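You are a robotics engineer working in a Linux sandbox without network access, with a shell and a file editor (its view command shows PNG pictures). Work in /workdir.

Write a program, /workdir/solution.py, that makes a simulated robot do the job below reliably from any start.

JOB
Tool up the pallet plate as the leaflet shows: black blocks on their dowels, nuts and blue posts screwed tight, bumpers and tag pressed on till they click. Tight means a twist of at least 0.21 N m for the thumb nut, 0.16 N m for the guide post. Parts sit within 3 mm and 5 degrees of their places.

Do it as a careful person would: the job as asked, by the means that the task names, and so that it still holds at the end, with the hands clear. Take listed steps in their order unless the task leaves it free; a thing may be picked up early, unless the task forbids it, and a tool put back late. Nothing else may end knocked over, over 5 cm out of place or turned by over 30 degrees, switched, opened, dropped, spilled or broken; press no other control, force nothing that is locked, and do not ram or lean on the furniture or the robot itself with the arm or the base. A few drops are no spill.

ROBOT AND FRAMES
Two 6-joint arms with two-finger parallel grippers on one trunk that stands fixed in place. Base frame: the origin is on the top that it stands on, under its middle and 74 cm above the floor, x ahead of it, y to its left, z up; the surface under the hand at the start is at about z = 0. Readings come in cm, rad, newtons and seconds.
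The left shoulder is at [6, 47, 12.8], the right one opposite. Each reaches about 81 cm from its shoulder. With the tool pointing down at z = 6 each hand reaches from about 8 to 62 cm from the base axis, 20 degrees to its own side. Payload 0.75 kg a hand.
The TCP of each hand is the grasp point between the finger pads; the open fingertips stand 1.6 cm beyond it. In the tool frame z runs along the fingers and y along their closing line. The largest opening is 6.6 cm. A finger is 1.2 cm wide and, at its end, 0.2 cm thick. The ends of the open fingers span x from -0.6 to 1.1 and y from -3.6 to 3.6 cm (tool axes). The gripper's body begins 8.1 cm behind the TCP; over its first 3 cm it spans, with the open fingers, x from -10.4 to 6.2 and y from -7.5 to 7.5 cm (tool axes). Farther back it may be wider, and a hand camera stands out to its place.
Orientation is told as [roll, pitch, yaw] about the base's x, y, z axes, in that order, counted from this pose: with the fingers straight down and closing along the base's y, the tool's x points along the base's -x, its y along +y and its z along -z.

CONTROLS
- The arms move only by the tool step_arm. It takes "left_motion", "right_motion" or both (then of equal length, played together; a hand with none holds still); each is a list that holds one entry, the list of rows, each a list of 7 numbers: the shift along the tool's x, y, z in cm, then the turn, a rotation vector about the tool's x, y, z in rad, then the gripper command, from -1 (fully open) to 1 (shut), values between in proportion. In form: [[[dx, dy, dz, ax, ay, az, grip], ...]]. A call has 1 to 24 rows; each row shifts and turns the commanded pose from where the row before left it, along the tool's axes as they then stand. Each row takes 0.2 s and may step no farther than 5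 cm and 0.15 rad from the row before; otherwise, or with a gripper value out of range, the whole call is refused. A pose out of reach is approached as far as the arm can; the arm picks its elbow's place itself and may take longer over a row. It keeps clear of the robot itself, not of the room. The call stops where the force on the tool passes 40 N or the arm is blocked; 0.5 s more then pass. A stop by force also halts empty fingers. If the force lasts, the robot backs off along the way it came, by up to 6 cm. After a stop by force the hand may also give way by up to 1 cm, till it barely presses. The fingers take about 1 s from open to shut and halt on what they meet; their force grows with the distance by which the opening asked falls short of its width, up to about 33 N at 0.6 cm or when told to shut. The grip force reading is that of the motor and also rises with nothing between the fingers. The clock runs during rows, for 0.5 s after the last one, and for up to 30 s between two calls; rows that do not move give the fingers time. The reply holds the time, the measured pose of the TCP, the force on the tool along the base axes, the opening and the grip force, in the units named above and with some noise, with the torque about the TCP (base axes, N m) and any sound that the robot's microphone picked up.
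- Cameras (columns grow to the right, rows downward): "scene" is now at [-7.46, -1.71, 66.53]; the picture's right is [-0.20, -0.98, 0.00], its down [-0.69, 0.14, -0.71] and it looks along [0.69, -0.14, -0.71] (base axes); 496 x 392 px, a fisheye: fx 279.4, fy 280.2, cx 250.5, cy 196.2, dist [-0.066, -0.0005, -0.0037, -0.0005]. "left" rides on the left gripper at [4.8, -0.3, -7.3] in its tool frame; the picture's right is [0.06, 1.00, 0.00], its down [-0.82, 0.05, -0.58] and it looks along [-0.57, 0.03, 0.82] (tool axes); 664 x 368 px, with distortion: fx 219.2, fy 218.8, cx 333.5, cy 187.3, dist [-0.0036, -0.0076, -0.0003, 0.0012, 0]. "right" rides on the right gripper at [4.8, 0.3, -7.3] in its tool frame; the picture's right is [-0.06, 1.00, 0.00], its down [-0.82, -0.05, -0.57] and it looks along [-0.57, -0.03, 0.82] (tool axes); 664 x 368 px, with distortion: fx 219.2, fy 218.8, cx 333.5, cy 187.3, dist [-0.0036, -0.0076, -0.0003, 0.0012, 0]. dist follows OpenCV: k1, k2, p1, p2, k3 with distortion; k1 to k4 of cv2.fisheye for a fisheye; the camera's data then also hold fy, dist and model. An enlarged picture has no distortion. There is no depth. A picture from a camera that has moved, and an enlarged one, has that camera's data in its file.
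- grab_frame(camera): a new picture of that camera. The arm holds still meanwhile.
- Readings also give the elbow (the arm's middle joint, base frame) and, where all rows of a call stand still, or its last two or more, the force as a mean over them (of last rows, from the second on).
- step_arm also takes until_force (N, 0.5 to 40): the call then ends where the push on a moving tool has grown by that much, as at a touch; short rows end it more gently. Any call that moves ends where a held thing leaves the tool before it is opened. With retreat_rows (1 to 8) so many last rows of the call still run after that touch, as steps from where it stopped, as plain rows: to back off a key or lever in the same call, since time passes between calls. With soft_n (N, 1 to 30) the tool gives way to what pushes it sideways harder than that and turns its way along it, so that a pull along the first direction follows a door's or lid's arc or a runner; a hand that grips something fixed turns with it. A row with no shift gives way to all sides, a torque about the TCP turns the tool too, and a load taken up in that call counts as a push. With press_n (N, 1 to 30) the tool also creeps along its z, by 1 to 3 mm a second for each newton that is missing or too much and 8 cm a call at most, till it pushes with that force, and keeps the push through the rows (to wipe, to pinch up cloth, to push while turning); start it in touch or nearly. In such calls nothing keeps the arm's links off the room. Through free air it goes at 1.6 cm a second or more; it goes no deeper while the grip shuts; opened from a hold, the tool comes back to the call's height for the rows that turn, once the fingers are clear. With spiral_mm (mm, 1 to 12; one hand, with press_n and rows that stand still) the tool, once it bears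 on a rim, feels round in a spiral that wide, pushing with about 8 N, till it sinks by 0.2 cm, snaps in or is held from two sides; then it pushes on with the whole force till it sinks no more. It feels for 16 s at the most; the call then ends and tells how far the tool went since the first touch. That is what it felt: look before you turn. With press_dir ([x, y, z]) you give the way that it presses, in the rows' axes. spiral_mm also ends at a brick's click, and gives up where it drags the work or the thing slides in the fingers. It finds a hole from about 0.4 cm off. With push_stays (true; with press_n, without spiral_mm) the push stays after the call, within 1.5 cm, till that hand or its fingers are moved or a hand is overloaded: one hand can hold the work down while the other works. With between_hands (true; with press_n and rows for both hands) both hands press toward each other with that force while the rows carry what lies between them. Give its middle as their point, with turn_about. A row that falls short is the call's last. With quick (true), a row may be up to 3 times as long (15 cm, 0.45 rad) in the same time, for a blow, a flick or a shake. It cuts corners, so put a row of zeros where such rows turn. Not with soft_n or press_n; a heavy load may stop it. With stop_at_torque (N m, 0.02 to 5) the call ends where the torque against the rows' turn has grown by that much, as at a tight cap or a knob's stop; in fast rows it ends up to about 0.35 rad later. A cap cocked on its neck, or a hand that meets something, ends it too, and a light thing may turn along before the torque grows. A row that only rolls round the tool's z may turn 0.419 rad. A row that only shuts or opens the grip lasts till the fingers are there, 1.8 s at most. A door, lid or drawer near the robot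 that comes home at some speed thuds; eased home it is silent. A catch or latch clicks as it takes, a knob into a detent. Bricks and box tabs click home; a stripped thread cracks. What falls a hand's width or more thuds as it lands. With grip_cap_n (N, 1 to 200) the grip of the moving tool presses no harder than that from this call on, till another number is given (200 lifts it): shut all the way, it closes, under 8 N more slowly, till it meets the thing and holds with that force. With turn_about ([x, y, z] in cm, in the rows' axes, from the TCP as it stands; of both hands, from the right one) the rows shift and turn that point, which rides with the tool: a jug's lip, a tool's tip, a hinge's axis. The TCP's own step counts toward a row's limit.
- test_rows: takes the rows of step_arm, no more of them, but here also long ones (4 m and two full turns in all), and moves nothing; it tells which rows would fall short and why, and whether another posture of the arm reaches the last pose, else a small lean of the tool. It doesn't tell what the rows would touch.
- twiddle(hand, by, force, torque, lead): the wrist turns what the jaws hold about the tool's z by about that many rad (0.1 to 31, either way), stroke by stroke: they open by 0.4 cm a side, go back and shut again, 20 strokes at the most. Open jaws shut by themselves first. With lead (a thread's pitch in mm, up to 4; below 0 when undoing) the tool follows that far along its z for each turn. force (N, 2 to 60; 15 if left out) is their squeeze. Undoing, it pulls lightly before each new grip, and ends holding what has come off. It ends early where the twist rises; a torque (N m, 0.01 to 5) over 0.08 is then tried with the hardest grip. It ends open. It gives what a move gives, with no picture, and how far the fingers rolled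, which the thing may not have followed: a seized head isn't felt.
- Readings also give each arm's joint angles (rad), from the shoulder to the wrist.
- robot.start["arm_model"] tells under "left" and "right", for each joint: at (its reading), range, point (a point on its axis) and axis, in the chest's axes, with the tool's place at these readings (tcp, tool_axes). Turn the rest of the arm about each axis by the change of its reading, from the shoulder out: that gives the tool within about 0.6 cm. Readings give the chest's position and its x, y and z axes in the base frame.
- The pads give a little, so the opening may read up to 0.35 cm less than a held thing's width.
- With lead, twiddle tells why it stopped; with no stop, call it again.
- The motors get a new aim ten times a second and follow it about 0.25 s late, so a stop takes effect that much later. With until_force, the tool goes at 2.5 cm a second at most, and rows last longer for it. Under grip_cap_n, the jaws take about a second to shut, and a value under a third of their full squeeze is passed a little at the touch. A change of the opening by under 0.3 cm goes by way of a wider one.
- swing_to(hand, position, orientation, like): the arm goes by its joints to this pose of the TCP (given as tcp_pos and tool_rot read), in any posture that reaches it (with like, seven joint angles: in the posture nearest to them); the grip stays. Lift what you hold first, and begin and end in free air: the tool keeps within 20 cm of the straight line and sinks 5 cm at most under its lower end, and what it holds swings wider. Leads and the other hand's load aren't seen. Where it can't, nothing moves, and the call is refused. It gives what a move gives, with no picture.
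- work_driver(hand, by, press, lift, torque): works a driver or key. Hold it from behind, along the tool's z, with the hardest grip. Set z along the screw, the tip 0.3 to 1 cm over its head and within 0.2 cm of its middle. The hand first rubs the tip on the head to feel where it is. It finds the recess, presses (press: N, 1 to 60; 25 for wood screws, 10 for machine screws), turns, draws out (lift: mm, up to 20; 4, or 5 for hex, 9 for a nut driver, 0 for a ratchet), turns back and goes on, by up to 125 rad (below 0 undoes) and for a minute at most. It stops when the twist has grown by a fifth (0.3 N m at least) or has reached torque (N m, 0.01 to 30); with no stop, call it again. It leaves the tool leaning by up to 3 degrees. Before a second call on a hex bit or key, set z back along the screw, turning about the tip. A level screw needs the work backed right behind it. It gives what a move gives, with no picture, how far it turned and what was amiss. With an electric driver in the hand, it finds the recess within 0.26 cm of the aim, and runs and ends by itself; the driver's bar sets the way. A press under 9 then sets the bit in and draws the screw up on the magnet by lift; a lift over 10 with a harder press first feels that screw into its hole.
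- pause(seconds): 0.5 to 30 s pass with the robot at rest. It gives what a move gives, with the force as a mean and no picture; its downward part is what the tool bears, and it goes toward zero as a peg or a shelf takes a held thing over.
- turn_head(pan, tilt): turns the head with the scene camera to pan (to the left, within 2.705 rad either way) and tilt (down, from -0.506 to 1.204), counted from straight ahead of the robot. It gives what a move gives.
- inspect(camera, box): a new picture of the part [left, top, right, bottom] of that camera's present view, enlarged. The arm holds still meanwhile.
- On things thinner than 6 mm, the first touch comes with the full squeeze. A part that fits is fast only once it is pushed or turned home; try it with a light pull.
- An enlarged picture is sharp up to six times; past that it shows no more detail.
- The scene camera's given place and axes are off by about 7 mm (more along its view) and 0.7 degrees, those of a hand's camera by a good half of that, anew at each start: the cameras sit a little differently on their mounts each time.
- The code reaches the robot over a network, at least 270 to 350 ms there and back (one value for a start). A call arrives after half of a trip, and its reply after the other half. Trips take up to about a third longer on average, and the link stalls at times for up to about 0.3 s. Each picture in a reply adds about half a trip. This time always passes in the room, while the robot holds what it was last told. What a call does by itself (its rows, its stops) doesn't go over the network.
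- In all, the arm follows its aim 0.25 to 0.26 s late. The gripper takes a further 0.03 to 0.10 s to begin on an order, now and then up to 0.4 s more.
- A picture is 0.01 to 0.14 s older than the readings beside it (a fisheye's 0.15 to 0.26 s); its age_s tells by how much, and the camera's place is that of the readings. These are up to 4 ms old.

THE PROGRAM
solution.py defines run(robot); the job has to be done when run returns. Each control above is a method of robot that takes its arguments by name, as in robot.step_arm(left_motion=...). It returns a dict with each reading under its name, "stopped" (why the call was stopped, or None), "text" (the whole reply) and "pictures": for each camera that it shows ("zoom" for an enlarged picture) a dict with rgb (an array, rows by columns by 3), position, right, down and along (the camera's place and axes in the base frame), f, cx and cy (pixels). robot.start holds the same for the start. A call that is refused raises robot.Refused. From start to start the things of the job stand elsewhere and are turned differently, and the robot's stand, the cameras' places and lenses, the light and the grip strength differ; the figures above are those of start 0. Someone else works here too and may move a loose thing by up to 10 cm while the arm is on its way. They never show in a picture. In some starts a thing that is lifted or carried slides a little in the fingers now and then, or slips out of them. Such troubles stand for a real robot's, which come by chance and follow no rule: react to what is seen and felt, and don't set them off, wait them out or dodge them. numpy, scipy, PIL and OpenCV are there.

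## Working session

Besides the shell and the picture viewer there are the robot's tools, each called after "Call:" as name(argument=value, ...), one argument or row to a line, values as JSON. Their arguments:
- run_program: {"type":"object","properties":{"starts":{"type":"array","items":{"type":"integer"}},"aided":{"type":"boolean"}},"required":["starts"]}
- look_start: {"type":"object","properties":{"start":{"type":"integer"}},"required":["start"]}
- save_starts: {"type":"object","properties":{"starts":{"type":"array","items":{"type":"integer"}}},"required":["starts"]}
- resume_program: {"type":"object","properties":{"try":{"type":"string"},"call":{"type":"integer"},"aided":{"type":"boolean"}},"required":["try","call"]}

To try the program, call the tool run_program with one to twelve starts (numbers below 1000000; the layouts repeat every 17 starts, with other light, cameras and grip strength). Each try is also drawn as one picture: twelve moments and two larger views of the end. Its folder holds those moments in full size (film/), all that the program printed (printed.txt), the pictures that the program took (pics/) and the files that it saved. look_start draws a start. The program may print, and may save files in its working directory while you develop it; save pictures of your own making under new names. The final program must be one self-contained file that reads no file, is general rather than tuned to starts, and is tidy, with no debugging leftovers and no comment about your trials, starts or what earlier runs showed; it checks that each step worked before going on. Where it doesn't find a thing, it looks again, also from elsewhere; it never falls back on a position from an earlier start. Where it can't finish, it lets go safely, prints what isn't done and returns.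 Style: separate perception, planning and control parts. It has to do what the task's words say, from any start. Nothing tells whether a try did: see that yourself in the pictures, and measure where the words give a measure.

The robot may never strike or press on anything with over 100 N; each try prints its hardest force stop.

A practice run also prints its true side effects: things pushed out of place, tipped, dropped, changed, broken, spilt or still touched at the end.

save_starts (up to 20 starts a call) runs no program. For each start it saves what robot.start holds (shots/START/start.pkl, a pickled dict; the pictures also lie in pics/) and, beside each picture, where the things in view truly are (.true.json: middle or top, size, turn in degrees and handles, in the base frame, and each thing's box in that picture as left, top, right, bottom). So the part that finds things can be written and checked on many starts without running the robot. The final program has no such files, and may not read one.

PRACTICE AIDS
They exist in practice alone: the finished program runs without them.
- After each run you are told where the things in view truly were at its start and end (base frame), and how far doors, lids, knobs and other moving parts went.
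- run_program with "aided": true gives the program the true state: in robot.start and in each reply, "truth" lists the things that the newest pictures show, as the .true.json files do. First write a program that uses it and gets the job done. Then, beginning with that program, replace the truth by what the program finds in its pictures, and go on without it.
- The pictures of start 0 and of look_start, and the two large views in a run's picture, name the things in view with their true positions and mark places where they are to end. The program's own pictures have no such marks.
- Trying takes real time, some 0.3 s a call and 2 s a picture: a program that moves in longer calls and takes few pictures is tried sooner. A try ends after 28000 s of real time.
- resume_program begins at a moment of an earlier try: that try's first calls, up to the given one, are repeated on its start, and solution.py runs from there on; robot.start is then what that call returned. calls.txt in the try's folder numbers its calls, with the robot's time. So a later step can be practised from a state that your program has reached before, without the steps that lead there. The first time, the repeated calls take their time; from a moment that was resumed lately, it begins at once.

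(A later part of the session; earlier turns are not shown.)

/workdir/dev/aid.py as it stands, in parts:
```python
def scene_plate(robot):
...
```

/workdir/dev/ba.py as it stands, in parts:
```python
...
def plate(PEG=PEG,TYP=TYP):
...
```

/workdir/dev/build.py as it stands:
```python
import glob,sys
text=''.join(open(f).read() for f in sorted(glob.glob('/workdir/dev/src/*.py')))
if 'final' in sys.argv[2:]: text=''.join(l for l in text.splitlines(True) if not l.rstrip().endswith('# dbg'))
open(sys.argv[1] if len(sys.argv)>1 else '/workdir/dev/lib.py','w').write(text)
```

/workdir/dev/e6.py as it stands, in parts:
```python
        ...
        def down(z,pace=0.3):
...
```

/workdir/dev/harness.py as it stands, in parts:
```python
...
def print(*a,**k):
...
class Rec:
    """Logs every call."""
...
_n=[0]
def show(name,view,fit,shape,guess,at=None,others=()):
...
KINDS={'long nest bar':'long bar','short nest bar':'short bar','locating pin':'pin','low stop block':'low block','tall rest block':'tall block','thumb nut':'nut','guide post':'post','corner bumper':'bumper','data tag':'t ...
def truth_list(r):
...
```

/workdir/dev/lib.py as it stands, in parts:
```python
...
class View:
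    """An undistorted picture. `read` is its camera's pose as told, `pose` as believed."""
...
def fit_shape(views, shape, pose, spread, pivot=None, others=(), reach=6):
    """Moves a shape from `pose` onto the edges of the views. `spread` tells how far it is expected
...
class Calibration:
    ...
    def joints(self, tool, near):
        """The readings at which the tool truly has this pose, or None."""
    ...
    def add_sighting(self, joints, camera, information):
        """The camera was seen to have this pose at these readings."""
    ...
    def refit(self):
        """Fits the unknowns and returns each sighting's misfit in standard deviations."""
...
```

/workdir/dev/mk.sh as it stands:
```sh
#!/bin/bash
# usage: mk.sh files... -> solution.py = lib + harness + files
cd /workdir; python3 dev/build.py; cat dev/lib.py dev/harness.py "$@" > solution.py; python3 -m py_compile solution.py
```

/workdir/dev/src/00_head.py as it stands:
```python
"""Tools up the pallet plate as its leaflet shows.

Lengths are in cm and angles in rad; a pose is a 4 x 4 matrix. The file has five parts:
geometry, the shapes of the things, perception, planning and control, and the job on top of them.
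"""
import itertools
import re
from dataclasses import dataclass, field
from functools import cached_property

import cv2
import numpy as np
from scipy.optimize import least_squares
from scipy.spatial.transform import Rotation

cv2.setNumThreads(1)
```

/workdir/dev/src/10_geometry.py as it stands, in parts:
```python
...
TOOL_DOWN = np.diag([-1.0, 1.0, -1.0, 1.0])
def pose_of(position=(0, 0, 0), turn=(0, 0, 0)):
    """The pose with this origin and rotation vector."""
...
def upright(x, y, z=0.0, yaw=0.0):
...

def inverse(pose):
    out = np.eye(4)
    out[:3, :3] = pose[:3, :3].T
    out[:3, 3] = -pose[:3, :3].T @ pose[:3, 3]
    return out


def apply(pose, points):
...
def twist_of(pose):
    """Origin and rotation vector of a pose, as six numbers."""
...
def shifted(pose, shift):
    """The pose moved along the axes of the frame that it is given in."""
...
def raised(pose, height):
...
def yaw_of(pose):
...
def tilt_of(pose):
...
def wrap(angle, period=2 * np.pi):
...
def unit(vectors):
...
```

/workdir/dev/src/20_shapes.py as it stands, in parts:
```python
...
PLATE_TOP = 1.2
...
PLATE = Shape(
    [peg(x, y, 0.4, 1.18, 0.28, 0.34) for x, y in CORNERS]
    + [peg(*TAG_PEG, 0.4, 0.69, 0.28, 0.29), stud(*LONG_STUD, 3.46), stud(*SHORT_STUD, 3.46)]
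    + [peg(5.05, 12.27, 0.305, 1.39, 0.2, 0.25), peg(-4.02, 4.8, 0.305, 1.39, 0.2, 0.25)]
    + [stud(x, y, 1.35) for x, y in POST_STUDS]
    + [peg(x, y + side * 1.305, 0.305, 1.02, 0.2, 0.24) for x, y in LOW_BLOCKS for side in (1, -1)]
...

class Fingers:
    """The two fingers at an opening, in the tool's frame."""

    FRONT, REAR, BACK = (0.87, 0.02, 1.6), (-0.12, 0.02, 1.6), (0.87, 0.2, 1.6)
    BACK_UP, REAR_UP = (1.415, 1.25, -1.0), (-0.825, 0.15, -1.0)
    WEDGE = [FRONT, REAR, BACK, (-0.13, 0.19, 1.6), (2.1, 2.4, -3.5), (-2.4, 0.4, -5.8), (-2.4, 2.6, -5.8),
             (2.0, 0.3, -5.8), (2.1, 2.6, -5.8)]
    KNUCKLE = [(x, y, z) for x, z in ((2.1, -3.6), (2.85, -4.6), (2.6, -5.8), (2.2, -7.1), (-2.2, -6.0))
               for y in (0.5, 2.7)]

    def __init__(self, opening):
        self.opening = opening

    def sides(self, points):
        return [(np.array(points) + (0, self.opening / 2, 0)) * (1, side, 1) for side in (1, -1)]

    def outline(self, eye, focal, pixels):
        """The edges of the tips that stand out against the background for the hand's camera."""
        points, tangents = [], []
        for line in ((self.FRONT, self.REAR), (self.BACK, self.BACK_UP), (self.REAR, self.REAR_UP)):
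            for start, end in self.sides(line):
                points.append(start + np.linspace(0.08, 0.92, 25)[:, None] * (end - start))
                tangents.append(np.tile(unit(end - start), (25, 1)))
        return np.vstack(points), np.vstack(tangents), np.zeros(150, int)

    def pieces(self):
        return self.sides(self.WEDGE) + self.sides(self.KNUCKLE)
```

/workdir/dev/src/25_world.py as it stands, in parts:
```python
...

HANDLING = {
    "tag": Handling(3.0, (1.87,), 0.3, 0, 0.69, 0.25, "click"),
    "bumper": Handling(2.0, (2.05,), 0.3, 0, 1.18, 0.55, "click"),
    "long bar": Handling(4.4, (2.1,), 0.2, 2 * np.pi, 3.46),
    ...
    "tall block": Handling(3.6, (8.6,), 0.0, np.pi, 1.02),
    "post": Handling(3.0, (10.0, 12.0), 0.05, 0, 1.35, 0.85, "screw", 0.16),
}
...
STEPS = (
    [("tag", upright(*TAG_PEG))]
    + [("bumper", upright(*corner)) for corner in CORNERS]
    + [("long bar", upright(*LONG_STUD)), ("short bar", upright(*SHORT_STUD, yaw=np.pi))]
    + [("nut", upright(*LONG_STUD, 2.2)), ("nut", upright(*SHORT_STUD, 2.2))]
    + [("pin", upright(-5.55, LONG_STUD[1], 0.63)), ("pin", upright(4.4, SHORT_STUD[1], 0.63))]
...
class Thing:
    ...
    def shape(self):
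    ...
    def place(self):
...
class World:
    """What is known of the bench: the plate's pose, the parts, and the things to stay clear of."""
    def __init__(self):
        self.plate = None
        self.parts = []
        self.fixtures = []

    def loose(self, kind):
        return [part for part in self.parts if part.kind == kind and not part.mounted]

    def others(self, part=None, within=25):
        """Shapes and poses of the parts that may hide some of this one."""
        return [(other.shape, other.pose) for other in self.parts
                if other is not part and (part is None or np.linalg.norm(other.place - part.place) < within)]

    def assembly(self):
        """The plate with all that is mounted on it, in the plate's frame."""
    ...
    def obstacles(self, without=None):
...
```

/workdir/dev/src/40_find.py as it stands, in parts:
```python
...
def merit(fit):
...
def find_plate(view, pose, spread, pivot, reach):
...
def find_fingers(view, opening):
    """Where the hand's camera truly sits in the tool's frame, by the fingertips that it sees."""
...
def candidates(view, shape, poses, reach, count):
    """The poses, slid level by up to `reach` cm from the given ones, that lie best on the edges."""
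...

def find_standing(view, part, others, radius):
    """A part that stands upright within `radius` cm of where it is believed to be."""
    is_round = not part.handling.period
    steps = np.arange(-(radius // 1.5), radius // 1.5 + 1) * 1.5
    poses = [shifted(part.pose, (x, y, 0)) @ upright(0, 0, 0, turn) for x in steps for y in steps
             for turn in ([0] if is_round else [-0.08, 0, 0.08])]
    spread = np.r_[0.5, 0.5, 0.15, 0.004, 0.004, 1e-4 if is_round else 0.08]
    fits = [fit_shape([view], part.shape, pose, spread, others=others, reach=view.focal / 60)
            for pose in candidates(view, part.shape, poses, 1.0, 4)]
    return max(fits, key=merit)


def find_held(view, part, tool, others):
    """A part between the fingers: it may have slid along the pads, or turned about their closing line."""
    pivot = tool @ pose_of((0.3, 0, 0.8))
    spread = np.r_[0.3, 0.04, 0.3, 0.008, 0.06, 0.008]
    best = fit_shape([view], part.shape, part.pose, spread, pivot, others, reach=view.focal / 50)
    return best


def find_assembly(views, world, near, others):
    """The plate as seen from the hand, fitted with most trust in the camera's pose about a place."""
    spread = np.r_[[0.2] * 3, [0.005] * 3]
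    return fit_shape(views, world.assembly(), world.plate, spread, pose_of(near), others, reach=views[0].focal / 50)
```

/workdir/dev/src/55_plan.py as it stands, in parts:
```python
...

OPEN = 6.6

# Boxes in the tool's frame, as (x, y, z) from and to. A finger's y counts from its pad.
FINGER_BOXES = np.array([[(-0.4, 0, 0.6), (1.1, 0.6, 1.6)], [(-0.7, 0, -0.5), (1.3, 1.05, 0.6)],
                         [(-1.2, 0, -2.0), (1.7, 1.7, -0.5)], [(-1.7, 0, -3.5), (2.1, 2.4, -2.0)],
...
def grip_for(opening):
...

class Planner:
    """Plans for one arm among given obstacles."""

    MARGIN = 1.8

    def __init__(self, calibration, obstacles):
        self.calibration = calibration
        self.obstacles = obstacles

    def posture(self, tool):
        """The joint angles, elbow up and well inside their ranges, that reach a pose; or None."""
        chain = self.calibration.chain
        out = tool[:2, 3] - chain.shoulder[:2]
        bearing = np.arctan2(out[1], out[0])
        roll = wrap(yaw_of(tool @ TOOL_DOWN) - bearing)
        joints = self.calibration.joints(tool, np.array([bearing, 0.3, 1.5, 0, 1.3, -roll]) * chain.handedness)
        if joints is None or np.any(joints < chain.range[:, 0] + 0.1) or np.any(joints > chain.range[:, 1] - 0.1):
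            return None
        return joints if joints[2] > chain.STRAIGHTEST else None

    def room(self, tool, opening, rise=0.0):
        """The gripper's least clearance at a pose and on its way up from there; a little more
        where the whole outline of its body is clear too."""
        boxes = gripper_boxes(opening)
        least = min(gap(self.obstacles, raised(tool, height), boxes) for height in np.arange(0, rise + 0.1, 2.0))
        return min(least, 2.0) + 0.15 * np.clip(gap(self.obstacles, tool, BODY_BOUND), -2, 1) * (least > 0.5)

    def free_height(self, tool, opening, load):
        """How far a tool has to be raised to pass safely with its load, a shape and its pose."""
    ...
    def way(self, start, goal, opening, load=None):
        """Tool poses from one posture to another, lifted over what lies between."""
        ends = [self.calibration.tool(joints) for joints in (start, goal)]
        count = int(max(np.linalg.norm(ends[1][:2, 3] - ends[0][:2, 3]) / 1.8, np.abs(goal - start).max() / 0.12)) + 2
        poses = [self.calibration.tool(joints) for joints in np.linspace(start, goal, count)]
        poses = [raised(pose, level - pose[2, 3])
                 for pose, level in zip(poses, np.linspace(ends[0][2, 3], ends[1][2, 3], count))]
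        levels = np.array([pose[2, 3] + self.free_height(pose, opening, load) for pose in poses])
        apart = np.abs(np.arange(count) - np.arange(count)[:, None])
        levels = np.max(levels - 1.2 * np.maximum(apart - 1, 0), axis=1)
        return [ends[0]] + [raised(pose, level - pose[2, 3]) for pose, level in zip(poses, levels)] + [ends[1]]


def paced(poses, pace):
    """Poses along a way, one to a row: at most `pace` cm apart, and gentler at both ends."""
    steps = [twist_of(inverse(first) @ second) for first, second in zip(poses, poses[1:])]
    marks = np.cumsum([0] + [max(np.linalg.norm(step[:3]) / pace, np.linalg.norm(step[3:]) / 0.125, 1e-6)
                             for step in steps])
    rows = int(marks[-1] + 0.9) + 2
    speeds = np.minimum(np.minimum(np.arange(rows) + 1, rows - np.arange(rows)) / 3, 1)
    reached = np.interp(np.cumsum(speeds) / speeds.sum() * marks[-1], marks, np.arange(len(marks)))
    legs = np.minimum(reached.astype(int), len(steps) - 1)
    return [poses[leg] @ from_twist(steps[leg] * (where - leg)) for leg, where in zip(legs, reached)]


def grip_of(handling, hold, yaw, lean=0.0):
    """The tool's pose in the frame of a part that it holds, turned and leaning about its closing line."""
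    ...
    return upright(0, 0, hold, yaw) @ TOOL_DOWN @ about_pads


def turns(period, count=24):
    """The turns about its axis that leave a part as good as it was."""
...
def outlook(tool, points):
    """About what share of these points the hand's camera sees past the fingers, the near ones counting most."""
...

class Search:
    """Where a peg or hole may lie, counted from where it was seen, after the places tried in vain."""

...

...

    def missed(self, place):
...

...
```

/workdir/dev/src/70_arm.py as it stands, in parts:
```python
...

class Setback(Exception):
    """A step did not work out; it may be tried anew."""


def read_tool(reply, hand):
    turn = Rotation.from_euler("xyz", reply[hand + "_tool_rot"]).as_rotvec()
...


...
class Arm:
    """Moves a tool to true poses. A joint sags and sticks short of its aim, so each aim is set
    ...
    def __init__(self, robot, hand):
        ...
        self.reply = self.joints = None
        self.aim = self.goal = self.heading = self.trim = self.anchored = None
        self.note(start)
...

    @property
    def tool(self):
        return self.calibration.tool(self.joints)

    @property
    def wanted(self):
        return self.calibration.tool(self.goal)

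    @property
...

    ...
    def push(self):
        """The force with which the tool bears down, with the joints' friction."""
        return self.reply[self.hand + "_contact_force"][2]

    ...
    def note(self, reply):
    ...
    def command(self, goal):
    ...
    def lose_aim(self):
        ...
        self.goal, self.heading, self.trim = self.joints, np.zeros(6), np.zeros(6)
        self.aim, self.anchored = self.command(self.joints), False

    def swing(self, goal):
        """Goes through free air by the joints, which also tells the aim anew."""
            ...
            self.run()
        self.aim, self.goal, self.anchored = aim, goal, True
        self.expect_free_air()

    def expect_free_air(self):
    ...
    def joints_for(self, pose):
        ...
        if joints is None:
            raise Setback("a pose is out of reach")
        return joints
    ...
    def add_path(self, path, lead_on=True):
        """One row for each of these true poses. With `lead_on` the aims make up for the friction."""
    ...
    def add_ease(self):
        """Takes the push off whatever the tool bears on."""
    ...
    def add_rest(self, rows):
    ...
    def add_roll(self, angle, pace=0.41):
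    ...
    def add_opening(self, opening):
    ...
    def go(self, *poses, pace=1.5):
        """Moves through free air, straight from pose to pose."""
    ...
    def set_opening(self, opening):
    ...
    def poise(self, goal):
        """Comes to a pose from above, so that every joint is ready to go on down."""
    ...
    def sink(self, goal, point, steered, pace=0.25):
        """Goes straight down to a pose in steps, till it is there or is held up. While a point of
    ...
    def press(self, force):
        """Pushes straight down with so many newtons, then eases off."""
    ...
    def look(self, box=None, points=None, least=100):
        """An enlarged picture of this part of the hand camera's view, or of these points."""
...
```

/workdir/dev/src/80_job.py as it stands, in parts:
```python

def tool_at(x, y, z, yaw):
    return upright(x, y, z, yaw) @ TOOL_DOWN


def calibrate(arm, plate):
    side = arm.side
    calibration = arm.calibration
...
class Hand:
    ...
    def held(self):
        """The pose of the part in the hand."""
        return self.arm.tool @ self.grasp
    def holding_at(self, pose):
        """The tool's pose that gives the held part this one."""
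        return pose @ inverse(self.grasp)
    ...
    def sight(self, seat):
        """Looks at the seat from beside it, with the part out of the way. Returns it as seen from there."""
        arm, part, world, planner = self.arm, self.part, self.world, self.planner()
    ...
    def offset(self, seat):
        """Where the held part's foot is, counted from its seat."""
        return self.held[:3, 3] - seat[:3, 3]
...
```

```bash
cd /workdir/dev/src; rm 80_job.py; python3 - <<'E'
def sub(f,a,b,n=1):
    s=open(f).read(); assert a in s,(f,a); open(f,'w').write(s.replace(a,b,n))
def cut(f,a,b,new):
    s=open(f).read(); i=s.index(a); j=s.index(b,i) if b else len(s); open(f,'w').write(s[:i]+new+s[j:])
sub('25_world.py','(10.0, 12.0)','(8.6, 12.0)')
f='70_arm.py'
cut(f,'class Setback','def read_tool','')
sub(f,'self.trim = self.anchored = None','self.trim = None')
sub(f,'self.aim, self.anchored = self.command(self.joints), False','self.aim = self.command(self.joints)')
sub(f,'self.aim, self.goal, self.anchored = aim, goal, True','self.aim, self.goal = aim, goal')
open('00_head.py','a').write('''

class Setback(Exception):
    """A step did not work out; it may be tried anew."""
''')
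sub('10_geometry.py','''def inverse(pose)''','''def tool_at(x, y, z, yaw):
    """The pose of a tool that points straight down."""
    return upright(x, y, z, yaw) @ TOOL_DOWN


def inverse(pose)''')
f='55_plan.py'
s=open(f).read()
i=s.index('def grip_of'); j=s.index('class Search')
helpers=s[i:j]; s=s[:i]+s[j:]; s=s.replace('class Planner:',helpers+'class Planner:'); open(f,'w').write(s)
cut(f,'class Planner:','    def posture','''def best_of(options):
    """Of pairs of worth and choice, the one that is worth most; or None."""
    return max(options, key=lambda option: option[0], default=None)


class Planner:
    """Plans for one arm among the things of the world, but for the part that it handles."""

    MARGIN = 1.8
    TIGHTEST = 0.2

    def __init__(self, calibration, world, part=None):
        self.calibration, self.world, self.part = calibration, world, part
        self.obstacles = world.obstacles(part)

''')
sub(f,'''    def room(self''','''    def within_reach(self, tool):
        """The pose, with the hand leaning back toward its shoulder as far as it takes to reach it."""
        x, y = unit(tool[:2, 3] - self.calibration.chain.shoulder[:2])
        for lean in np.arange(0, 0.6, 0.04):
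            pose = pose_of(tool[:3, 3], (y * lean, -x * lean, 0)) @ shifted(tool, -tool[:3, 3])
            if self.posture(pose) is not None:
                return pose
        return None

    def room(self''')
cut(f,'''        return [ends[0]] + [raised''','def paced','''        poses = [raised(pose, level - pose[2, 3]) for pose, level in zip(poses, levels)]
        return [pose if (near := self.within_reach(pose)) is None else near for pose in poses] + [ends[1]]

    def lookout(self, place, yaw, height):
        """A pose, turned about as wanted, from which the hand's camera looks down on a place."""
        for turn in sorted(wrap(turns(0, 12)), key=abs):
            tool = tool_at(*place[:2], height, yaw + turn) @ pose_of((2.5, 0, 0))
            tool = self.within_reach(raised(tool, self.free_height(tool, OPEN, None)))
            if tool is not None and tool[2, 3] < height + 9:
                return tool
        raise Setback("there is no place to look from")

    def grips(self, pose, leans=(0,)):
        """The ways to take the part where it has this pose, each with its worth."""
        handling, options = self.part.handling, []
        for (rank, hold), yaw, lean in itertools.product(
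                enumerate(handling.holds), turns(min(handling.period, np.pi)), leans):
            grip = grip_of(handling, hold, yaw, lean)
            tool = pose @ grip
            posture = self.posture(tool)
            if posture is None or self.posture(raised(tool, 3.5)) is None:
                continue
            room = self.room(tool, handling.opening, 6)
            failures = sum(np.linalg.norm(twist_of(inverse(failed) @ tool) * (0.3, 0.3, 0.3, 1, 1, 1)) < 0.9
                           for failed in self.part.failed_grips)
            if room > self.TIGHTEST:
                options.append((room - 0.1 * abs(posture[5]) - 0.3 * rank - failures, grip))
        return options

    def seating(self, grip, seat, period, screwed=False):
        """The best of the part's poses that a seat allows when it is so held, with its worth; or None."""
        handling, options = self.part.handling, []
        sights = apply(self.world.plate, [piece.middle for piece in PLATE.solids + PLATE.marks])
        for turn in turns(period):
            pose = seat @ upright(0, 0, 0, turn)
            tool = pose @ grip
            posture = self.posture(raised(tool, handling.entry + 2.3))
            room = self.room(tool, handling.width + 1, 6) if posture is not None or screwed else 0
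            if screwed and room < self.TIGHTEST:
                return None
            if posture is not None and room > -self.TIGHTEST:
                roll = posture[5] * self.calibration.chain.handedness[5]
                strain = 0.1 * abs(roll) + 0.5 * max(roll - 0.5, 0) * screwed
                options.append((room - strain + 1.5 * outlook(tool, sights), pose))
        return best_of(options)

    def mounting(self, grip, seat):
        handling = self.part.handling
        return self.seating(grip, seat, handling.period, handling.fastening == "screw")

    def direct_grip(self, pose, seat):
        """The best grip on the part at this pose with which it can be mounted too, with its worth; or None."""
        if self.posture(self.facing(seat)) is None:
            return None
        mountings, options = {}, []
        for worth, grip in self.grips(pose):
            key = (round(grip[2, 3], 1), round(yaw_of(grip), 1) if self.part.handling.period else 0)
            if key not in mountings:
                mountings[key] = self.mounting(grip, seat)
            if mountings[key]:
                options.append((min(worth, mountings[key][0]) + 0.3 * (worth + mountings[key][0]), grip))
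        return best_of(options)

    def facing(self, pose):
        """A tool just over a pose, with its wrist in the middle of its range."""
        x, y = pose[:2, 3] - self.calibration.chain.shoulder[:2]
        return tool_at(*pose[:2, 3], pose[2, 3] + 3, np.arctan2(y, x))

    def free_spots(self, near):
        """Poses on the bench or the plate where the part may be set down, the nearest to a place first."""
        radius, spots = self.part.shape.radius, []
        for x, y in itertools.product(range(8, 47, 2), range(-44, 45, 2)):
            on_plate = np.all(np.abs(apply(inverse(self.world.plate), (x, y, 0))[:2]) < np.array([9, 18]) - radius)
            level = PLATE_TOP * on_plate
            above = self.obstacles[self.obstacles[:, 2] > level + 0.3]
            clearance = np.linalg.norm(above[:, :2] - (x, y), axis=1).min() - radius
            if clearance > 2.5:
                spots.append((np.hypot(x - near[0], y - near[1]) - 3 * min(clearance, 5), upright(x, y, level)))
        return [spot for _, spot in sorted(spots, key=lambda entry: entry[0])]


''')
sub('25_world.py','''

HANDLING = {''','''
    @property
    def opening(self):
        """Of the fingers as they come down round the part."""
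        return min(self.width + 2.0, OPEN)


HANDLING = {''')
sub('55_plan.py','OPEN = 6.6\n\n','')
sub('20_shapes.py','class Fingers:','OPEN = 6.6\n\n\nclass Fingers:')
cut('40_find.py','def find_standing','def find_assembly','''def find_standing(view, part, others, radius):
    """A part that stands upright within `radius` cm of where it is believed to be."""
    period = part.handling.period
    steps = np.arange(-(radius // 1.5), radius // 1.5 + 1) * 1.5
    poses = [shifted(part.pose, (x, y, 0)) @ upright(0, 0, 0, turn) for x in steps for y in steps
             for turn in ([-0.08, 0, 0.08] if period else [0])]
    spread = np.r_[0.5, 0.5, 0.15, 0.004, 0.004, 0.08 if period else 1e-4]
    best = max((fit_shape([view], part.shape, pose, spread, others=others, reach=view.focal / 60)
                for pose in candidates(view, part.shape, poses, 1.0, 4)), key=merit)
    if period > np.pi:
        both_ways = (fit_shape([view], part.shape, best.pose @ upright(0, 0, 0, turn), spread, others=others, reach=3)
                     for turn in (0, np.pi))
        best = max(both_ways, key=lambda fit: fit.score)
    return best


def find_held(view, shape, pose, tool):
    """A part between the fingers: it may have slid along the pads, or turned about their closing line."""
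    pivot = tool @ pose_of((0.3, 0, 0.8))
    spread = np.r_[0.3, 0.04, 0.3, 0.008, 0.06, 0.008]
    best = fit_shape([view], shape, pose, spread, pivot, reach=view.focal / 50)
    if best.score < 0.45:
        slips = [pose_of((x, 0, z), (0, turn, 0)) for x, z, turn in
                 itertools.product((-0.3, 0.3), (-0.3, 0.3, 0.8), (-0.3, -0.1, 0.1, 0.3))]
        rival = max((fit_shape([view], shape, pivot @ slip @ inverse(pivot) @ pose, spread, pivot, reach=view.focal / 50)
                     for slip in slips), key=merit)
        if merit(rival) > 1.15 * merit(best):
            return rival
    return best


''')
E
cat > 80_hand.py <<'E'


# ======================================================================================
# Control: a hand that fetches parts and fits them
# ======================================================================================

def around(part, margin):
    """Points that span a part and so many cm of its surroundings."""
    hull = apply(part.pose, part.shape.hull)
    return np.vstack([hull + (x, y, 0) for x in (-margin, margin) for y in (-margin, margin)])


class Hand:
    """An arm at work in the world. `grasp` is the pose of the held part in the tool's frame."""

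    WIDE = [60, 0, 604, 300]
    SURE = 0.35
    ROLL_END = 2.85

    def __init__(self, arm, world):
        self.arm, self.world = arm, world
        self.part = self.grasp = None
        self.home = tool_at(30, arm.side * 52, 30, 0)

    def planner(self, part=None):
        return Planner(self.arm.calibration, self.world, part or self.part)

    @property
    def held(self):
        """The pose of the part in the hand."""
        return self.arm.tool @ self.grasp

    def holding_at(self, pose):
        """The tool's pose that gives the held part this one."""
        return pose @ inverse(self.grasp)

    def offset(self, seat):
        """Where the held part's foot is, counted from its seat."""
        return self.held[:3, 3] - seat[:3, 3]

    # Moving about

    def travel(self, goal, opening=None):
        arm, planner = self.arm, self.planner()
        posture = planner.posture(goal)
        if posture is None:
            raise Setback("a pose is out of reach")
        way = planner.way(arm.goal, posture, max(arm.opening, opening or 0), self.part and (self.part.shape, self.grasp))
        if opening is not None:
            arm.grip = grip_for(opening)
        arm.trim[:] = 0
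        arm.go(*way, pace=3.0)

    def rise(self, height, pace=1.5):
        planner, start = self.planner(), self.arm.wanted
        poses = [planner.within_reach(raised(start, step)) for step in np.linspace(0, height, int(height) + 2)[1:]]
        self.arm.go(*(pose for pose in poses if pose is not None), pace=pace)

    def park(self):
        if np.linalg.norm(self.arm.tool[:3, 3] - self.home[:3, 3]) > 5:
            self.travel(self.home, OPEN)

    # Fetching

    def look_round(self, place, yaw, height):
        """Notes the parts that the hand's camera sees about a place."""
        self.travel(self.planner().lookout(place, yaw, height), OPEN)
        view = self.arm.look(self.WIDE)
        keep('round', view)  # dbg
        self.world.note(find_parts(view, self.world))

    def measure(self, part, radius):
        """Finds a part close to where it is believed to be, or strikes it off."""
        view = self.arm.look(points=around(part, radius))
        fit = find_standing(view, part, self.world.others(part), radius)
        show('measure ' + part.kind, view, fit, part.shape, part.pose)  # dbg
        if fit.score < self.SURE:
            self.world.lose(part)
            raise Setback("it is not where it was seen")
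        part.pose = upright(*fit.pose[:3, 3], yaw_of(fit.pose))

    def locate(self, part, grip):
        """Looks at a part and its neighbours from above."""
        self.look_round(part.place, yaw_of(part.pose @ grip @ TOOL_DOWN), max(14, part.shape.height + 5))
        self.measure(part, 3.0)

    def take(self, part, grip):
        arm, handling = self.arm, part.handling
        planned = part.pose
        hover = raised(planned @ grip, max(part.shape.height - grip[2, 3] + 4.5, 3.5))
        hover = self.planner().within_reach(hover)
        if hover is None:
            raise Setback("it is out of reach")
        self.travel(hover, handling.opening)
        self.measure(part, 1.5)
        change = twist_of(inverse(planned) @ part.pose)
        if np.linalg.norm(change[:2]) > 1.2 or abs(change[5]) > 0.2:
            raise Setback("it has moved")
        tool = part.pose @ grip
        arm.go(raised(tool, max(part.shape.height - grip[2, 3] + 2.3, 2.3)))
        arm.go(raised(tool, 2.3), pace=1.0) if part.shape.height > grip[2, 3] + 2 else None
        arm.poise(raised(tool, 0.75))
        if arm.sink(tool, np.array([0, 0, 0.8]), 0)[-1, 2] > 0.3:
            part.failed_grips.append(tool)
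            raise Setback("the fingers do not get down to it")
        arm.set_opening(0)
        self.part, self.grasp = part, inverse(arm.tool) @ part.pose
        self.grasp[1, 3] = 0
        if abs(arm.opening - handling.width + 0.1) > 0.4:
            part.failed_grips.append(tool)
            self.release()
            raise Setback("the fingers have not closed on it")
        self.rise(2.5, pace=1.0)
        self.check_hold()

    def check_hold(self):
        """Measures how the part sits in the fingers."""
        arm, part = self.arm, self.part
        if arm.opening < part.handling.width - 0.5:
            raise Setback("it has left the fingers")
        view = arm.look(points=apply(self.held, part.shape.hull), least=170)
        fit = find_held(view, part.shape, self.held, arm.tool)
        show('held ' + part.kind, view, fit, part.shape, self.held)  # dbg
        if fit.score > 0.25:
            self.grasp = inverse(arm.tool) @ fit.pose
        part.pose = self.held
        print('     grasp', self.grasp[:3, 3], np.degrees(self.grasp[:2, 2]).round(1), arm.opening)  # dbg

    def release(self):
        arm, part = self.arm, self.part
        part.pose, self.part = self.held, None
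        arm.add_opening(min(part.handling.width + 1.2, OPEN))
        arm.run()
        self.rise(max(part.shape.height - self.grasp[2, 3] + 4.5, 3.5))

    def put_down(self, pose):
        """Stands the held part on the bench or the plate."""
        arm, part = self.arm, self.part
        self.travel(self.holding_at(raised(pose, 2.3)))
        self.check_hold()
        arm.poise(self.holding_at(raised(pose, 0.9)))
        arm.sink(self.holding_at(raised(pose, -0.7)), self.grasp[:3, 3], 1.0)
        arm.add_ease()
        self.release()
        part.pose = upright(*part.place[:2], pose[2, 3], yaw_of(part.pose))

    # Mounting

    def mount(self, seat):
        part = self.part
        mounting = self.planner().mounting(inverse(self.grasp), seat)
        if mounting is None:
            raise Setback("it cannot be brought to its seat as it is held")
        seen = self.insert(mounting[1])
        if part.handling.fastening == "screw":
            self.screw(seen)
        if part.handling.fastening == "click":
            self.arm.press(20)
        else:
            self.arm.add_ease()
        self.release()
        if part.handling.fastening == "click" and not self.arm.clicked:
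            self.press_on(part, seen)
        self.check_seated(part, seen)
        part.pose, part.mounted = mounting[1], True

    def sight(self, seat, number):
        """Looks at the seat from beside it, with the part out of the way. Returns it as seen from there."""
        arm, part, world, planner = self.arm, self.part, self.world, self.planner()
        over = self.holding_at(raised(seat, part.handling.entry + 2.2))
        aside = part.handling.width / 2 + 2.0
        steps = [(-aside, 0)] * (not part.handling.period) + [(-2.0, aside), (-2.0, -aside)]
        stands = [shifted(over, np.r_[over[:2, :2] @ step, 0]) for step in steps]
        stands = [raised(stand, planner.free_height(stand, arm.opening, (part.shape, self.grasp))) for stand in stands]
        stands = sorted((stand for stand in stands if planner.posture(stand) is not None),
                        key=lambda stand: round(stand[2, 3] - over[2, 3])) or [over]
        self.travel(stands[number % len(stands)])
        self.check_hold()
        targets, pose = world.targets(part.shape, seat)
        others = [(part.shape, self.held)]
        close = arm.look(points=apply(pose, targets.hull), least=150)
        wide = arm.look([90, 0, 574, 270])
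        fit = find_assembly([wide, close], world, seat[:3, 3], others)
        show('plate', wide, fit, world.assembly(), world.plate, seat, others)  # dbg
        seat, pose = (fit.pose @ inverse(world.plate) @ it for it in (seat, pose))
        fit = fit_shape([close], targets, pose, np.r_[0.15, 0.15, 0.02, 1e-4, 1e-4, 0.003], seat,
                        others + world.others(part), close.focal / 70)
        show('target', close, fit, targets, pose, seat, others + world.others(part))  # dbg
        if fit.score > 0.4:
            seat = fit.pose @ inverse(pose) @ seat
        seat = upright(*seat[:3, 3], yaw_of(seat))
        self.travel(self.holding_at(raised(seat, part.handling.entry + 2.2)))
        return seat

    def insert(self, seat):
        """Taps for the peg or the hole till the part slides down. Returns the seat as it was seen."""
        arm, handling = self.arm, self.part.handling
        search, turn = Search(), 0.0
        turns_to_try = itertools.cycle([0.018, -0.018, 0, 0.035, -0.035, 0])
        for tap in range(20):
            if tap % 5 == 0:
                seen = self.sight(seat, tap // 5)
            aim = shifted(seen, (*search.best(), 0)) @ upright(0, 0, 0, turn)
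            arm.clicked = False
            arm.poise(self.holding_at(raised(aim, handling.entry + 0.9)))
            track = arm.sink(self.holding_at(raised(aim, -0.3)), self.grasp[:3, 3], handling.entry + 0.3)
            self.check_hold()
            if handling.rest + 0.2 < self.offset(seen)[2] < handling.entry - 0.25:
                arm.press(10)
                self.check_hold()
            height = self.offset(seen)[2]
            print('   tap', tap, 'aim', (search.best() * 10).round(1), turn, 'at', (self.offset(seen) * 10).round(1))  # dbg
            if height < handling.rest + 0.2:
                return seen
            on_top = height > handling.entry - 0.25
            if on_top:
                search.missed(search.best() + track[np.argmax(track[:, 2] < track[-1, 2] + 0.1), :2])
            if handling.period and (tap % 3 == 2 or not on_top):
                turn = next(turns_to_try)
            arm.add_ease()
            arm.go(raised(arm.wanted, handling.entry + 1.2 - height), pace=0.8)
        raise Setback("it does not go onto its seat")

    def press_on(self, part, seat):
        """Presses a part that sits on its peg with the shut fingers till it clicks."""
        arm, tips = self.arm, np.array([0.38, 0, 1.6])
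        top = tool_at(*apply(seat, (0, 0, part.shape.height)), yaw_of(arm.wanted @ TOOL_DOWN)) @ pose_of(-tips)
        arm.set_opening(0)
        for force in (22, 30):
            arm.poise(raised(top, 1.2))
            arm.sink(raised(top, -0.3), tips, 0.9)
            arm.press(force)
            arm.go(raised(top, 3.5))
            if arm.clicked:
                break
        arm.set_opening(OPEN)

    def regrip(self, seat):
        """Takes a new, upright grip on a screwed part, with the wrist turned all the way back."""
        arm, handling = self.arm, self.part.handling
        foot = upright(*seat[:2, 3], self.held[2, 3])
        hold = min(handling.holds, key=lambda hold: abs(hold - self.grasp[2, 3]))
        arm.add_opening(handling.width + 0.8)
        arm.trim[:5] -= 0.5 * (arm.joints - arm.goal)[:5]
        arm.add_path([foot @ grip_of(handling, hold, yaw_of(arm.wanted @ TOOL_DOWN))], lead_on=False)
        arm.add_roll(-self.ROLL_END - arm.roll)
        arm.add_opening(0)
        arm.run()
        self.grasp = inverse(arm.tool) @ foot
        if arm.opening < handling.width - 0.5:
            raise Setback("it has left the fingers")

    def screw(self, seat):
        """Runs a part down its thread stroke by stroke, and tightens it."""
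        arm, axis = self.arm, pose_of(self.held[:3, 3])
        angles = np.arange(0.13, self.ROLL_END - arm.roll, 0.13)
        arm.add_path([axis @ upright(0, 0, 0, -angle) @ inverse(axis) @ arm.wanted for angle in angles], lead_on=False)
        arm.run(stop_at_torque=0.2)
        idle = [arm.twist]
        print('   first stroke', (self.offset(seat) * 10).round(1), arm.twist, arm.reply[arm.hand + '_contact_force'])  # dbg
        for _ in range(14):
            self.regrip(seat)
            arm.add_roll(self.ROLL_END - arm.roll, 0.41 if self.offset(seat)[2] > 0.2 else 0.2)
            arm.run(stop_at_torque=0.15)
            print('   stroke', round(arm.roll, 2), (self.offset(seat) * 10).round(1), self.grasp[:3, 3], arm.twist, arm.reply[arm.hand + '_contact_force'], arm.reply['t'])  # dbg
            if not arm.reply["stopped"] and arm.twist < np.median(idle) + 0.12:
                idle.append(arm.twist)
            elif self.tighten(seat, np.median(idle)):
                self.check_hold()
                return
        raise Setback("it does not get tight")

    def tighten(self, seat, idle):
        """Turns on slowly till the twist is well over the one asked, or the fingers slip.
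        `idle` is the reading while the part turns freely."""
        arm, tight = self.arm, self.part.handling.tight
        most = 0
        for _ in range(3):
            self.regrip(seat)
            twists = [0]
            while arm.roll < self.ROLL_END - 0.15 and most < 1.4 * tight:
                arm.add_roll(0.12, 0.045)
                arm.add_rest(2)
                arm.run()
                arm.expect_free_air()
                twists.append(arm.twist - idle)
                most = max(most, twists[-1])
                if max(twists) > 0.1 and len(twists) - np.argmax(twists) > 4:
                    break
            print('   tighten', np.round(twists, 2), 'idle', idle, (self.offset(seat) * 10).round(1), arm.opening)  # dbg
            if most >= 1.4 * tight or max(twists) < 0.1:
                break
        return most > 1.05 * tight

    def check_seated(self, part, seat):
        arm = self.arm
        for _ in range(2):
            view = arm.look(points=apply(seat, part.shape.hull), least=250)
            fit = fit_shape([view], part.shape, seat, np.r_[[0.3] * 3, [0.02] * 3],
                            others=self.world.others(part), reach=view.focal / 40)
            show('seated', view, fit, part.shape, seat)  # dbg
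            if fit.score > self.SURE and np.linalg.norm(fit.pose[:3, 3] - seat[:3, 3]) < 0.3 and tilt_of(fit.pose) < 0.08:
                return
            self.travel(self.planner().lookout(seat[:3, 3], yaw_of(arm.wanted @ TOOL_DOWN) + 1, arm.wanted[2, 3] + 2))
        raise Setback("it is not seen in its place")
E
cat > 90_job.py <<'E'


# ======================================================================================
# The job
# ======================================================================================

class Job:
    TRIES = 8

    def __init__(self, robot):
        self.robot = robot
        self.world = World()
        self.hands = [Hand(Arm(robot, name), self.world) for name in ("left", "right")]

    def use(self, hand):
        """Gets the other hand out of the way."""
        for other in self.hands:
            if other is not hand:
                other.park()
        return hand

    def prepare(self):
        for hand in self.hands:
            hand.arm.swing(hand.arm.joints_for(hand.home))
        self.survey()
        for hand in self.hands:
            calibrate(hand.arm, self.world.plate)
            hand.arm.swing(hand.arm.joints_for(hand.home))

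    def fetch(self, kind, seat):
        """Returns a hand that holds a part of this kind and can bring it to the seat."""
        for _ in range(4):
            parts = self.world.loose(kind) or self.seek(kind)
            plans = [(plan[0] - 0.01 * np.linalg.norm(part.place - seat[:3, 3]), hand, part, plan[1])
                     for hand in self.hands for part in parts
                     if (plan := hand.planner(part).direct_grip(part.pose, seat))]
            if not plans:
                self.relay(parts, seat)
                continue
            _, hand, part, grip = best_of(plans)
            self.use(hand).locate(part, grip)
            if plan := hand.planner(part).direct_grip(part.pose, seat):
                print('   plan', hand.arm.hand, round(plan[0], 2), plan[1][2, 3])  # dbg
                hand.take(part, plan[1])
                return hand
        raise Setback("no hand can bring it to its seat")

    def relay(self, parts, seat):
        """Sets one of the parts down where a hand can take it on to its seat."""
        for leans in ((0,), (-0.3, 0.3)):
            plans = [(plan[0], hand, part, plan[1]) for hand in self.hands for part in parts
                     if (plan := best_of(hand.planner(part).grips(part.pose, leans)))]
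            if plans:
                break
        else:
            raise Setback("no hand can take it")
        _, hand, part, grip = best_of(plans)
        self.use(hand).locate(part, grip)
        if plan := best_of(hand.planner(part).grips(part.pose, leans)):
            print('   relay', hand.arm.hand, round(plan[0], 2))  # dbg
            hand.take(part, plan[1])
            self.set_aside(hand, seat)

    def set_aside(self, hand, seat):
        """Has a hand stand its part on a free spot from which it can be mounted."""
        planner, takers = hand.planner(), [taker.planner(hand.part) for taker in self.hands]
        takers = [taker for taker in takers if taker.posture(taker.facing(seat)) is not None]
        for spot in planner.free_spots((14, 0)):
            if all(one.posture(one.facing(raised(spot, 6))) is not None for one in [planner] + takers[:1]):
                seating = planner.seating(inverse(hand.grasp), spot, 0)
                if seating and any(taker.direct_grip(seating[1], seat) for taker in takers):
                    return hand.put_down(seating[1])
        raise Setback("there is no free spot for it")

    def recover(self, seat):
        """Leaves both hands empty and clear of everything."""
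        for hand in self.hands:
            arm, part = hand.arm, hand.part
            if part and arm.opening < part.handling.width - 0.5 or "left the tool" in (arm.reply["stopped"] or ""):
                part.pose, hand.part = hand.held, None
                self.world.lose(part)
            elif part:
                hand.rise(2 + part.handling.entry)
                self.set_aside(hand, seat)

    def mount(self, kind, seat):
        for _ in range(self.TRIES):
            try:
                self.recover(seat)
                self.fetch(kind, seat).mount(seat)
                return True
            except Setback as setback:
                print(f"The {kind} is not mounted yet: {setback}.")
        return False

    def work(self):
        """Takes the leaflet's steps in their order. Returns those that are left undone."""
        self.prepare()
        for number, (kind, seat) in enumerate(STEPS):
            print('==', kind, (self.world.plate @ seat)[:3, 3], 't', self.robot.t)  # dbg
            if not self.mount(kind, self.world.plate @ seat):
                return STEPS[number:]
        return []


def run(robot):
    job = Job(robot)
    undone = job.work()
    job.use(None)
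    print("Not done: " + ", ".join(kind for kind, _ in undone) if undone else "The plate is tooled up.")
E
cat > 75_calibrate.py <<'E'


def calibrate(arm, plate):
    side = arm.side
    calibration = arm.calibration
    stations = [(-3, 9, 17, 0), (-2, 13, 17, -90), (-2, 5, 11, 50), (-1, 4, 10, -50), (-9, 17, 17, -40)]
    for number, (x, y, z, yaw) in enumerate(stations):
        goal = plate @ tool_at(x, side * y, z - PLATE_TOP, side * np.radians(yaw))
        arm.swing(calibration.joints(goal, arm.joints))
        if calibration.seat is None:
            view = arm.look([215, 85, 455, 215])
            view.pose, view.blind = calibration.mount, np.zeros_like(view.blind)
            seat, score = find_fingers(view, arm.opening)
            if score > 0.6:
                calibration.seat = seat
                calibration.refit()
            print("fingers", seat, score)  # dbg
        view = arm.look([60, 0, 604, 300])
        spread = np.r_[[0.9] * 3, [0.05] * 3] * (1, 0.4, 0.25, 0.2, 0.2)[number]
        fit = find_plate(view, plate, spread, view.pose, 60 if number == 0 else 25)
        calibration.add_sighting(arm.joints, plate @ inverse(fit.pose) @ view.pose, fit.information)
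        misfit = calibration.refit()
    print(arm.hand, misfit, calibration.values)  # dbg
E
python3 - <<'E'
s=open('25_world.py').read()
s=s.replace('''    def others(self''','''    def note(self, found):
        pass

    def lose(self, part):
        """Strikes a part off, and keeps in mind where it was last."""
        self.parts.remove(part)
        self.lost.append(part)

    def others(self''',1).replace("        self.fixtures = []\n","        self.fixtures = []\n        self.lost = []\n")
open('25_world.py','w').write(s)
E
cd ..; cat >> harness.py <<'E'
def keep(name,view):
    _n[0]+=1
    with open('views.pkl','ab') as f: pickle.dump(dict(name=name,rgb=cv2.imencode('.png',view.rgb)[1],f=view.focal,centre=view.centre,pose=view.pose,blind=cv2.imencode('.png',view.blind)[1],truth=truth_list(_robot[0].last),plate=_robot[1].world.plate),f)
_robot=[]
def run(robot):
    robot=Rec(robot); _robot.append(robot); c0=_time.process_time()
    try:
        job=Job(robot); _robot.append(job); undone=job.work(); job.use(None); print('UNDONE',[k for k,_ in undone],'t',robot.t,'cpu',round(_time.process_time()-c0))
    except Exception: print(traceback.format_exc())
E
cat > e9.py <<'E'
def find_parts(view,world): return []
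def tiles(robot):
    T=[]
    for x,y in ((42,45),(42,15),(42,-15),(42,-45),(14,-42),(12,0),(14,42)):
        pan=np.arctan2(y,x+3); down=np.arctan2(64,np.hypot(x+3,y)+4); tilt=min(down,1.2); robot.turn_head(pan=float(pan),tilt=float(tilt))
        r=int(196+280*(down-tilt)); v=View(robot.inspect(camera='scene',box=[170,r-80,330,r+80])['pictures']['zoom']); keep('tile',v); T+=truth_list(robot.last)
    return T
def add_truth(w,T):
    for t in T:
        p=upright(*t['centre'][:2],t['foot_top_z'][0],np.radians(t['yaw']))
        if any(np.linalg.norm(x.place[:2]-p[:2,3])<2.5 and x.kind==KINDS.get(t['name'],t['name']) for x in w.parts+w.fixtures): continue
        if t['name'] in KINDS: w.parts.append(Thing(KINDS[t['name']],p@upright(0,0,0,np.pi/2*('bar' in t['name']))))
        elif t['name']=='leaflet' and not any(f.kind=='leaflet' for f in w.fixtures): w.fixtures.append(Thing('leaflet',p@upright(0,0,0,np.pi/2)@pose_of((-9.65,0,0),(0,0.47,0))))
def survey(self):
    robot,w=self.robot,self.world
    P=scene_plate(robot); w.plate=upright(29.7,round(P[1,3]/5)*5,1.2); print('plate',twist_of(P))
    add_truth(w,list(truth_list(robot.start))+tiles(robot))
    w.fixtures+=[Thing('plate',raised(w.plate,-1.2)),Thing('arm foot',upright(6,47)),Thing('arm foot',upright(6,-47)),Thing('head pole',upright(-3,0))]+[Thing('unseen',upright(62,y)) for y in(-45,45)]
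    print(len(w.parts),'parts')
def seek(self,kind):
    w=self.world
    for lost in w.lost[::-1]:
        if lost.kind==kind:
            h=min(self.hands,key=lambda h:np.linalg.norm(h.arm.chain.shoulder[:2]-lost.place[:2])); self.use(h).look_round(lost.place,-h.arm.side*0.7,20); break
    T=list(truth_list(self.robot.last)); self.use(None); T=tiles(self.robot)+T
    print('   SEEK',[(t['centre'],t['foot_top_z'],t['tilt']) for t in T if KINDS.get(t['name'])==kind][:3])
    add_truth(w,[t for t in T if t['tilt']<10])
    if not w.loose(kind): self.TRIES=0; raise RuntimeError('none found')
    return w.loose(kind)
Job.survey,Job.seek=survey,seek
E
sed -i 's/^        arm.go(raised(tool, max(part.shape.height - grip\[2, 3\] + 2.3, 2.3)))/        arm.go(raised(tool, part.shape.height - grip[2, 3] + 2.5), raised(tool, 2.05), pace=1.0)/; /arm.go(raised(tool, 2.3), pace=1.0) if part/d' src/80_hand.py
./mk.sh dev/aid.py dev/e9.py && echo ok
```

```text
ok
```

```bash
cd /workdir/dev; sed -i 's/            if part and arm.opening < part.handling.width - 0.5 or "left the tool" in (arm.reply\["stopped"\] or ""):/            if part and (arm.opening < part.handling.width - 0.5 or "left the tool" in (arm.reply["stopped"] or "")):/' src/90_job.py; ./mk.sh dev/aid.py dev/e9.py
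```

```text
(no output)
```

Call:
run_program(
  starts=[2,7,9],
  aided=true,
)

```text
start 2: the program ran to its end; ended at 212 s after 119 calls; force stops 0; side effects: none; picture: runs/015_start2/film.png
truly, at the start (base frame, cm): long nest bar middle [21.4, 35.7, 1.1], turned -124.0 degrees; locating pin middle [36.8, 40.8, 2.2], turned 89.0 degrees; low stop block middle [39.0, -44.0, 1.8], turned -88.0 degrees; short nest bar middle [48.0, 41.5, 1.1], turned 81.0 degrees; locating pin middle [2.2, 17.7, 2.2], turned 54.0 degrees; low stop block middle [13.7, -33.7, 1.8], turned 161.0 degrees; tall rest block middle [12.8, -23.6, 4.8], turned -17.0 degrees; thumb nut middle [36.4, 49.2, 0.8], turned 60.0 degrees; thumb nut middle [40.0, 17.9, 0.8], turned -180.0 degrees; guide post middle [32.5, -20.4, 7.7], turned -90.0 degrees; guide post middle [32.5, -27.6, 7.7], turned -90.0 degrees; corner bumper middle [22.4, -22.3, 1.0], turned 114.0 degrees; corner bumper middle [39.7, -28.3, 1.0], turned 175.0 degrees; corner bumper middle [28.5, -46.4, 1.0], turned -63.0 degrees; corner bumper middle [39.1, -2.1, 1.0], turned -74.0 degrees; data tag middle [23.5, 46.3, 0.6], turned 19.0 degrees
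truly, at the end (base frame, cm): long nest bar middle [21.4, 35.7, 1.1], turned -124.0 degrees; locating pin middle [36.8, 40.8, 2.2], turned 89.0 degrees; low stop block middle [39.0, -44.0, 1.8], turned -88.0 degrees; short nest bar middle [48.0, 41.5, 1.1], turned 81.0 degrees; low stop block middle [13.7, -33.7, 1.8], turned 161.0 degrees; tall rest block middle [12.8, -23.6, 4.8], turned -17.0 degrees; thumb nut middle [36.4, 49.2, 0.8], turned 60.0 degrees; thumb nut middle [40.0, 17.9, 0.8], turned -180.0 degrees; guide post middle [32.5, -20.4, 7.7], turned -90.0 degrees; guide post middle [32.5, -27.6, 7.7], turned -90.0 degrees; corner bumper middle [22.4, -22.3, 1.0], turned 114.0 degrees; corner bumper middle [39.7, -28.3, 1.0], turned 175.0 degrees; corner bumper middle [28.5, -46.4, 1.0], turned -63.0 degrees; corner bumper middle [39.1, -2.1, 1.0], turned -74.0 degrees; data tag middle [16.6, 5.3, 1.8], turned -135.0 degrees; stock box middle [61.0, 52.6, 9.0], turned -87.0 degrees

start 7: the program ran to its end; ended at 117 s after 72 calls; force stops 0; side effects: none; picture: runs/015_start7/film.png
truly, at the start (base frame, cm): long nest bar middle [36.4, 18.6, 1.1], turned -104.0 degrees; low stop block middle [33.7, -45.2, 1.8], turned -172.0 degrees; short nest bar middle [27.6, 31.9, 1.1], turned 170.0 degrees; locating pin middle [7.3, 14.8, 2.2], turned -61.0 degrees; low stop block middle [51.3, -30.8, 1.8], turned -149.0 degrees; tall rest block middle [4.5, -31.3, 4.8], turned -153.0 degrees; thumb nut middle [18.0, 21.9, 0.8], turned 48.0 degrees; thumb nut middle [39.3, 36.4, 0.8], turned 104.0 degrees; guide post middle [37.5, -30.4, 7.7], turned -90.0 degrees; guide post middle [37.5, -37.6, 7.7], turned -90.0 degrees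; corner bumper middle [45.3, -43.1, 1.0], turned 161.0 degrees; corner bumper middle [30.9, -57.4, 1.0], turned 86.0 degrees; corner bumper middle [20.3, -35.7, 1.0], turned -43.0 degrees; corner bumper middle [50.9, -23.4, 1.0], turned -74.0 degrees; data tag middle [16.1, 37.9, 0.6], turned 95.0 degrees; leaflet middle [57.0, 1.2, 13.3], turned -94.0 degrees
truly, at the end (base frame, cm): long nest bar middle [36.4, 18.6, 1.1], turned -104.0 degrees; low stop block middle [33.7, -45.2, 1.8], turned -172.0 degrees; short nest bar middle [27.6, 31.9, 1.1], turned 170.0 degrees; low stop block middle [51.3, -30.8, 1.8], turned -149.0 degrees; tall rest block middle [4.5, -31.3, 4.8], turned -153.0 degrees; thumb nut middle [18.0, 21.9, 0.8], turned 48.0 degrees; thumb nut middle [39.3, 36.4, 0.8], turned 104.0 degrees; guide post middle [37.5, -30.4, 7.7], turned -90.0 degrees; guide post middle [37.5, -37.6, 7.7], turned -90.0 degrees; corner bumper middle [45.3, -43.1, 1.0], turned 161.0 degrees; corner bumper middle [30.9, -57.4, 1.0], turned 86.0 degrees; corner bumper middle [20.3, -35.7, 1.0], turned -43.0 degrees; corner bumper middle [50.9, -23.4, 1.0], turned -74.0 degrees; data tag middle [14.2, 32.7, 0.6], turned 113.0 degrees; stock box middle [66.0, 42.6, 9.0], turned -87.0 degrees

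start 9: the program ran to its end; ended at 355 s after 246 calls; force stops 0; side effects: none; picture: runs/015_start9/film.png
truly, at the start (base frame, cm): long nest bar middle [40.3, 47.6, 1.1], turned -96.0 degrees; locating pin middle [43.3, 32.4, 2.2], turned 124.0 degrees; low stop block middle [47.2, -30.6, 1.8], turned -73.0 degrees; short nest bar middle [8.1, 30.1, 1.1], turned -73.0 degrees; locating pin middle [46.0, -3.4, 2.2], turned 77.0 degrees; low stop block middle [8.7, -33.9, 1.8], turned 16.0 degrees; tall rest block middle [12.5, -19.6, 4.8], turned -18.0 degrees; thumb nut middle [49.1, 38.6, 0.8], turned 42.0 degrees; thumb nut middle [24.2, 21.3, 0.8], turned 12.0 degrees; guide post middle [37.5, -30.4, 7.7], turned -90.0 degrees; guide post middle [37.5, -37.6, 7.7], turned -90.0 degrees; corner bumper middle [22.8, -34.3, 1.0], turned 142.0 degrees; corner bumper middle [27.9, -57.9, 1.0], turned -176.0 degrees; corner bumper middle [16.2, -38.1, 1.0], turned -42.0 degrees; corner bumper middle [17.9, -30.7, 1.0], turned 50.0 degrees; data tag middle [16.1, 37.9, 0.6], turned -122.0 degrees
truly, at the end (base frame, cm): long nest bar middle [40.3, 47.6, 1.1], turned -96.0 degrees; locating pin middle [43.3, 32.4, 2.2], turned 124.0 degrees; low stop block middle [47.2, -30.6, 1.8], turned -73.0 degrees; short nest bar middle [8.1, 30.1, 1.1], turned -73.0 degrees; locating pin middle [46.0, -3.4, 2.2], turned 77.0 degrees; low stop block middle [8.7, -33.9, 1.8], turned 16.0 degrees; tall rest block middle [12.5, -19.6, 4.8], turned -18.0 degrees; thumb nut middle [49.1, 38.6, 0.8], turned 42.0 degrees; thumb nut middle [24.2, 21.3, 0.8], turned 12.0 degrees; guide post middle [37.5, -30.4, 7.7], turned -90.0 degrees;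 guide post middle [37.5, -37.6, 7.7], turned -90.0 degrees; corner bumper middle [22.8, -34.3, 1.0], turned 142.0 degrees; corner bumper middle [27.9, -57.9, 1.0], turned -176.0 degrees; corner bumper middle [16.2, -38.1, 1.0], turned -42.0 degrees; corner bumper middle [17.9, -30.7, 1.0], turned 50.0 degrees; data tag middle [16.1, 37.9, 0.6], turned -122.0 degrees
```

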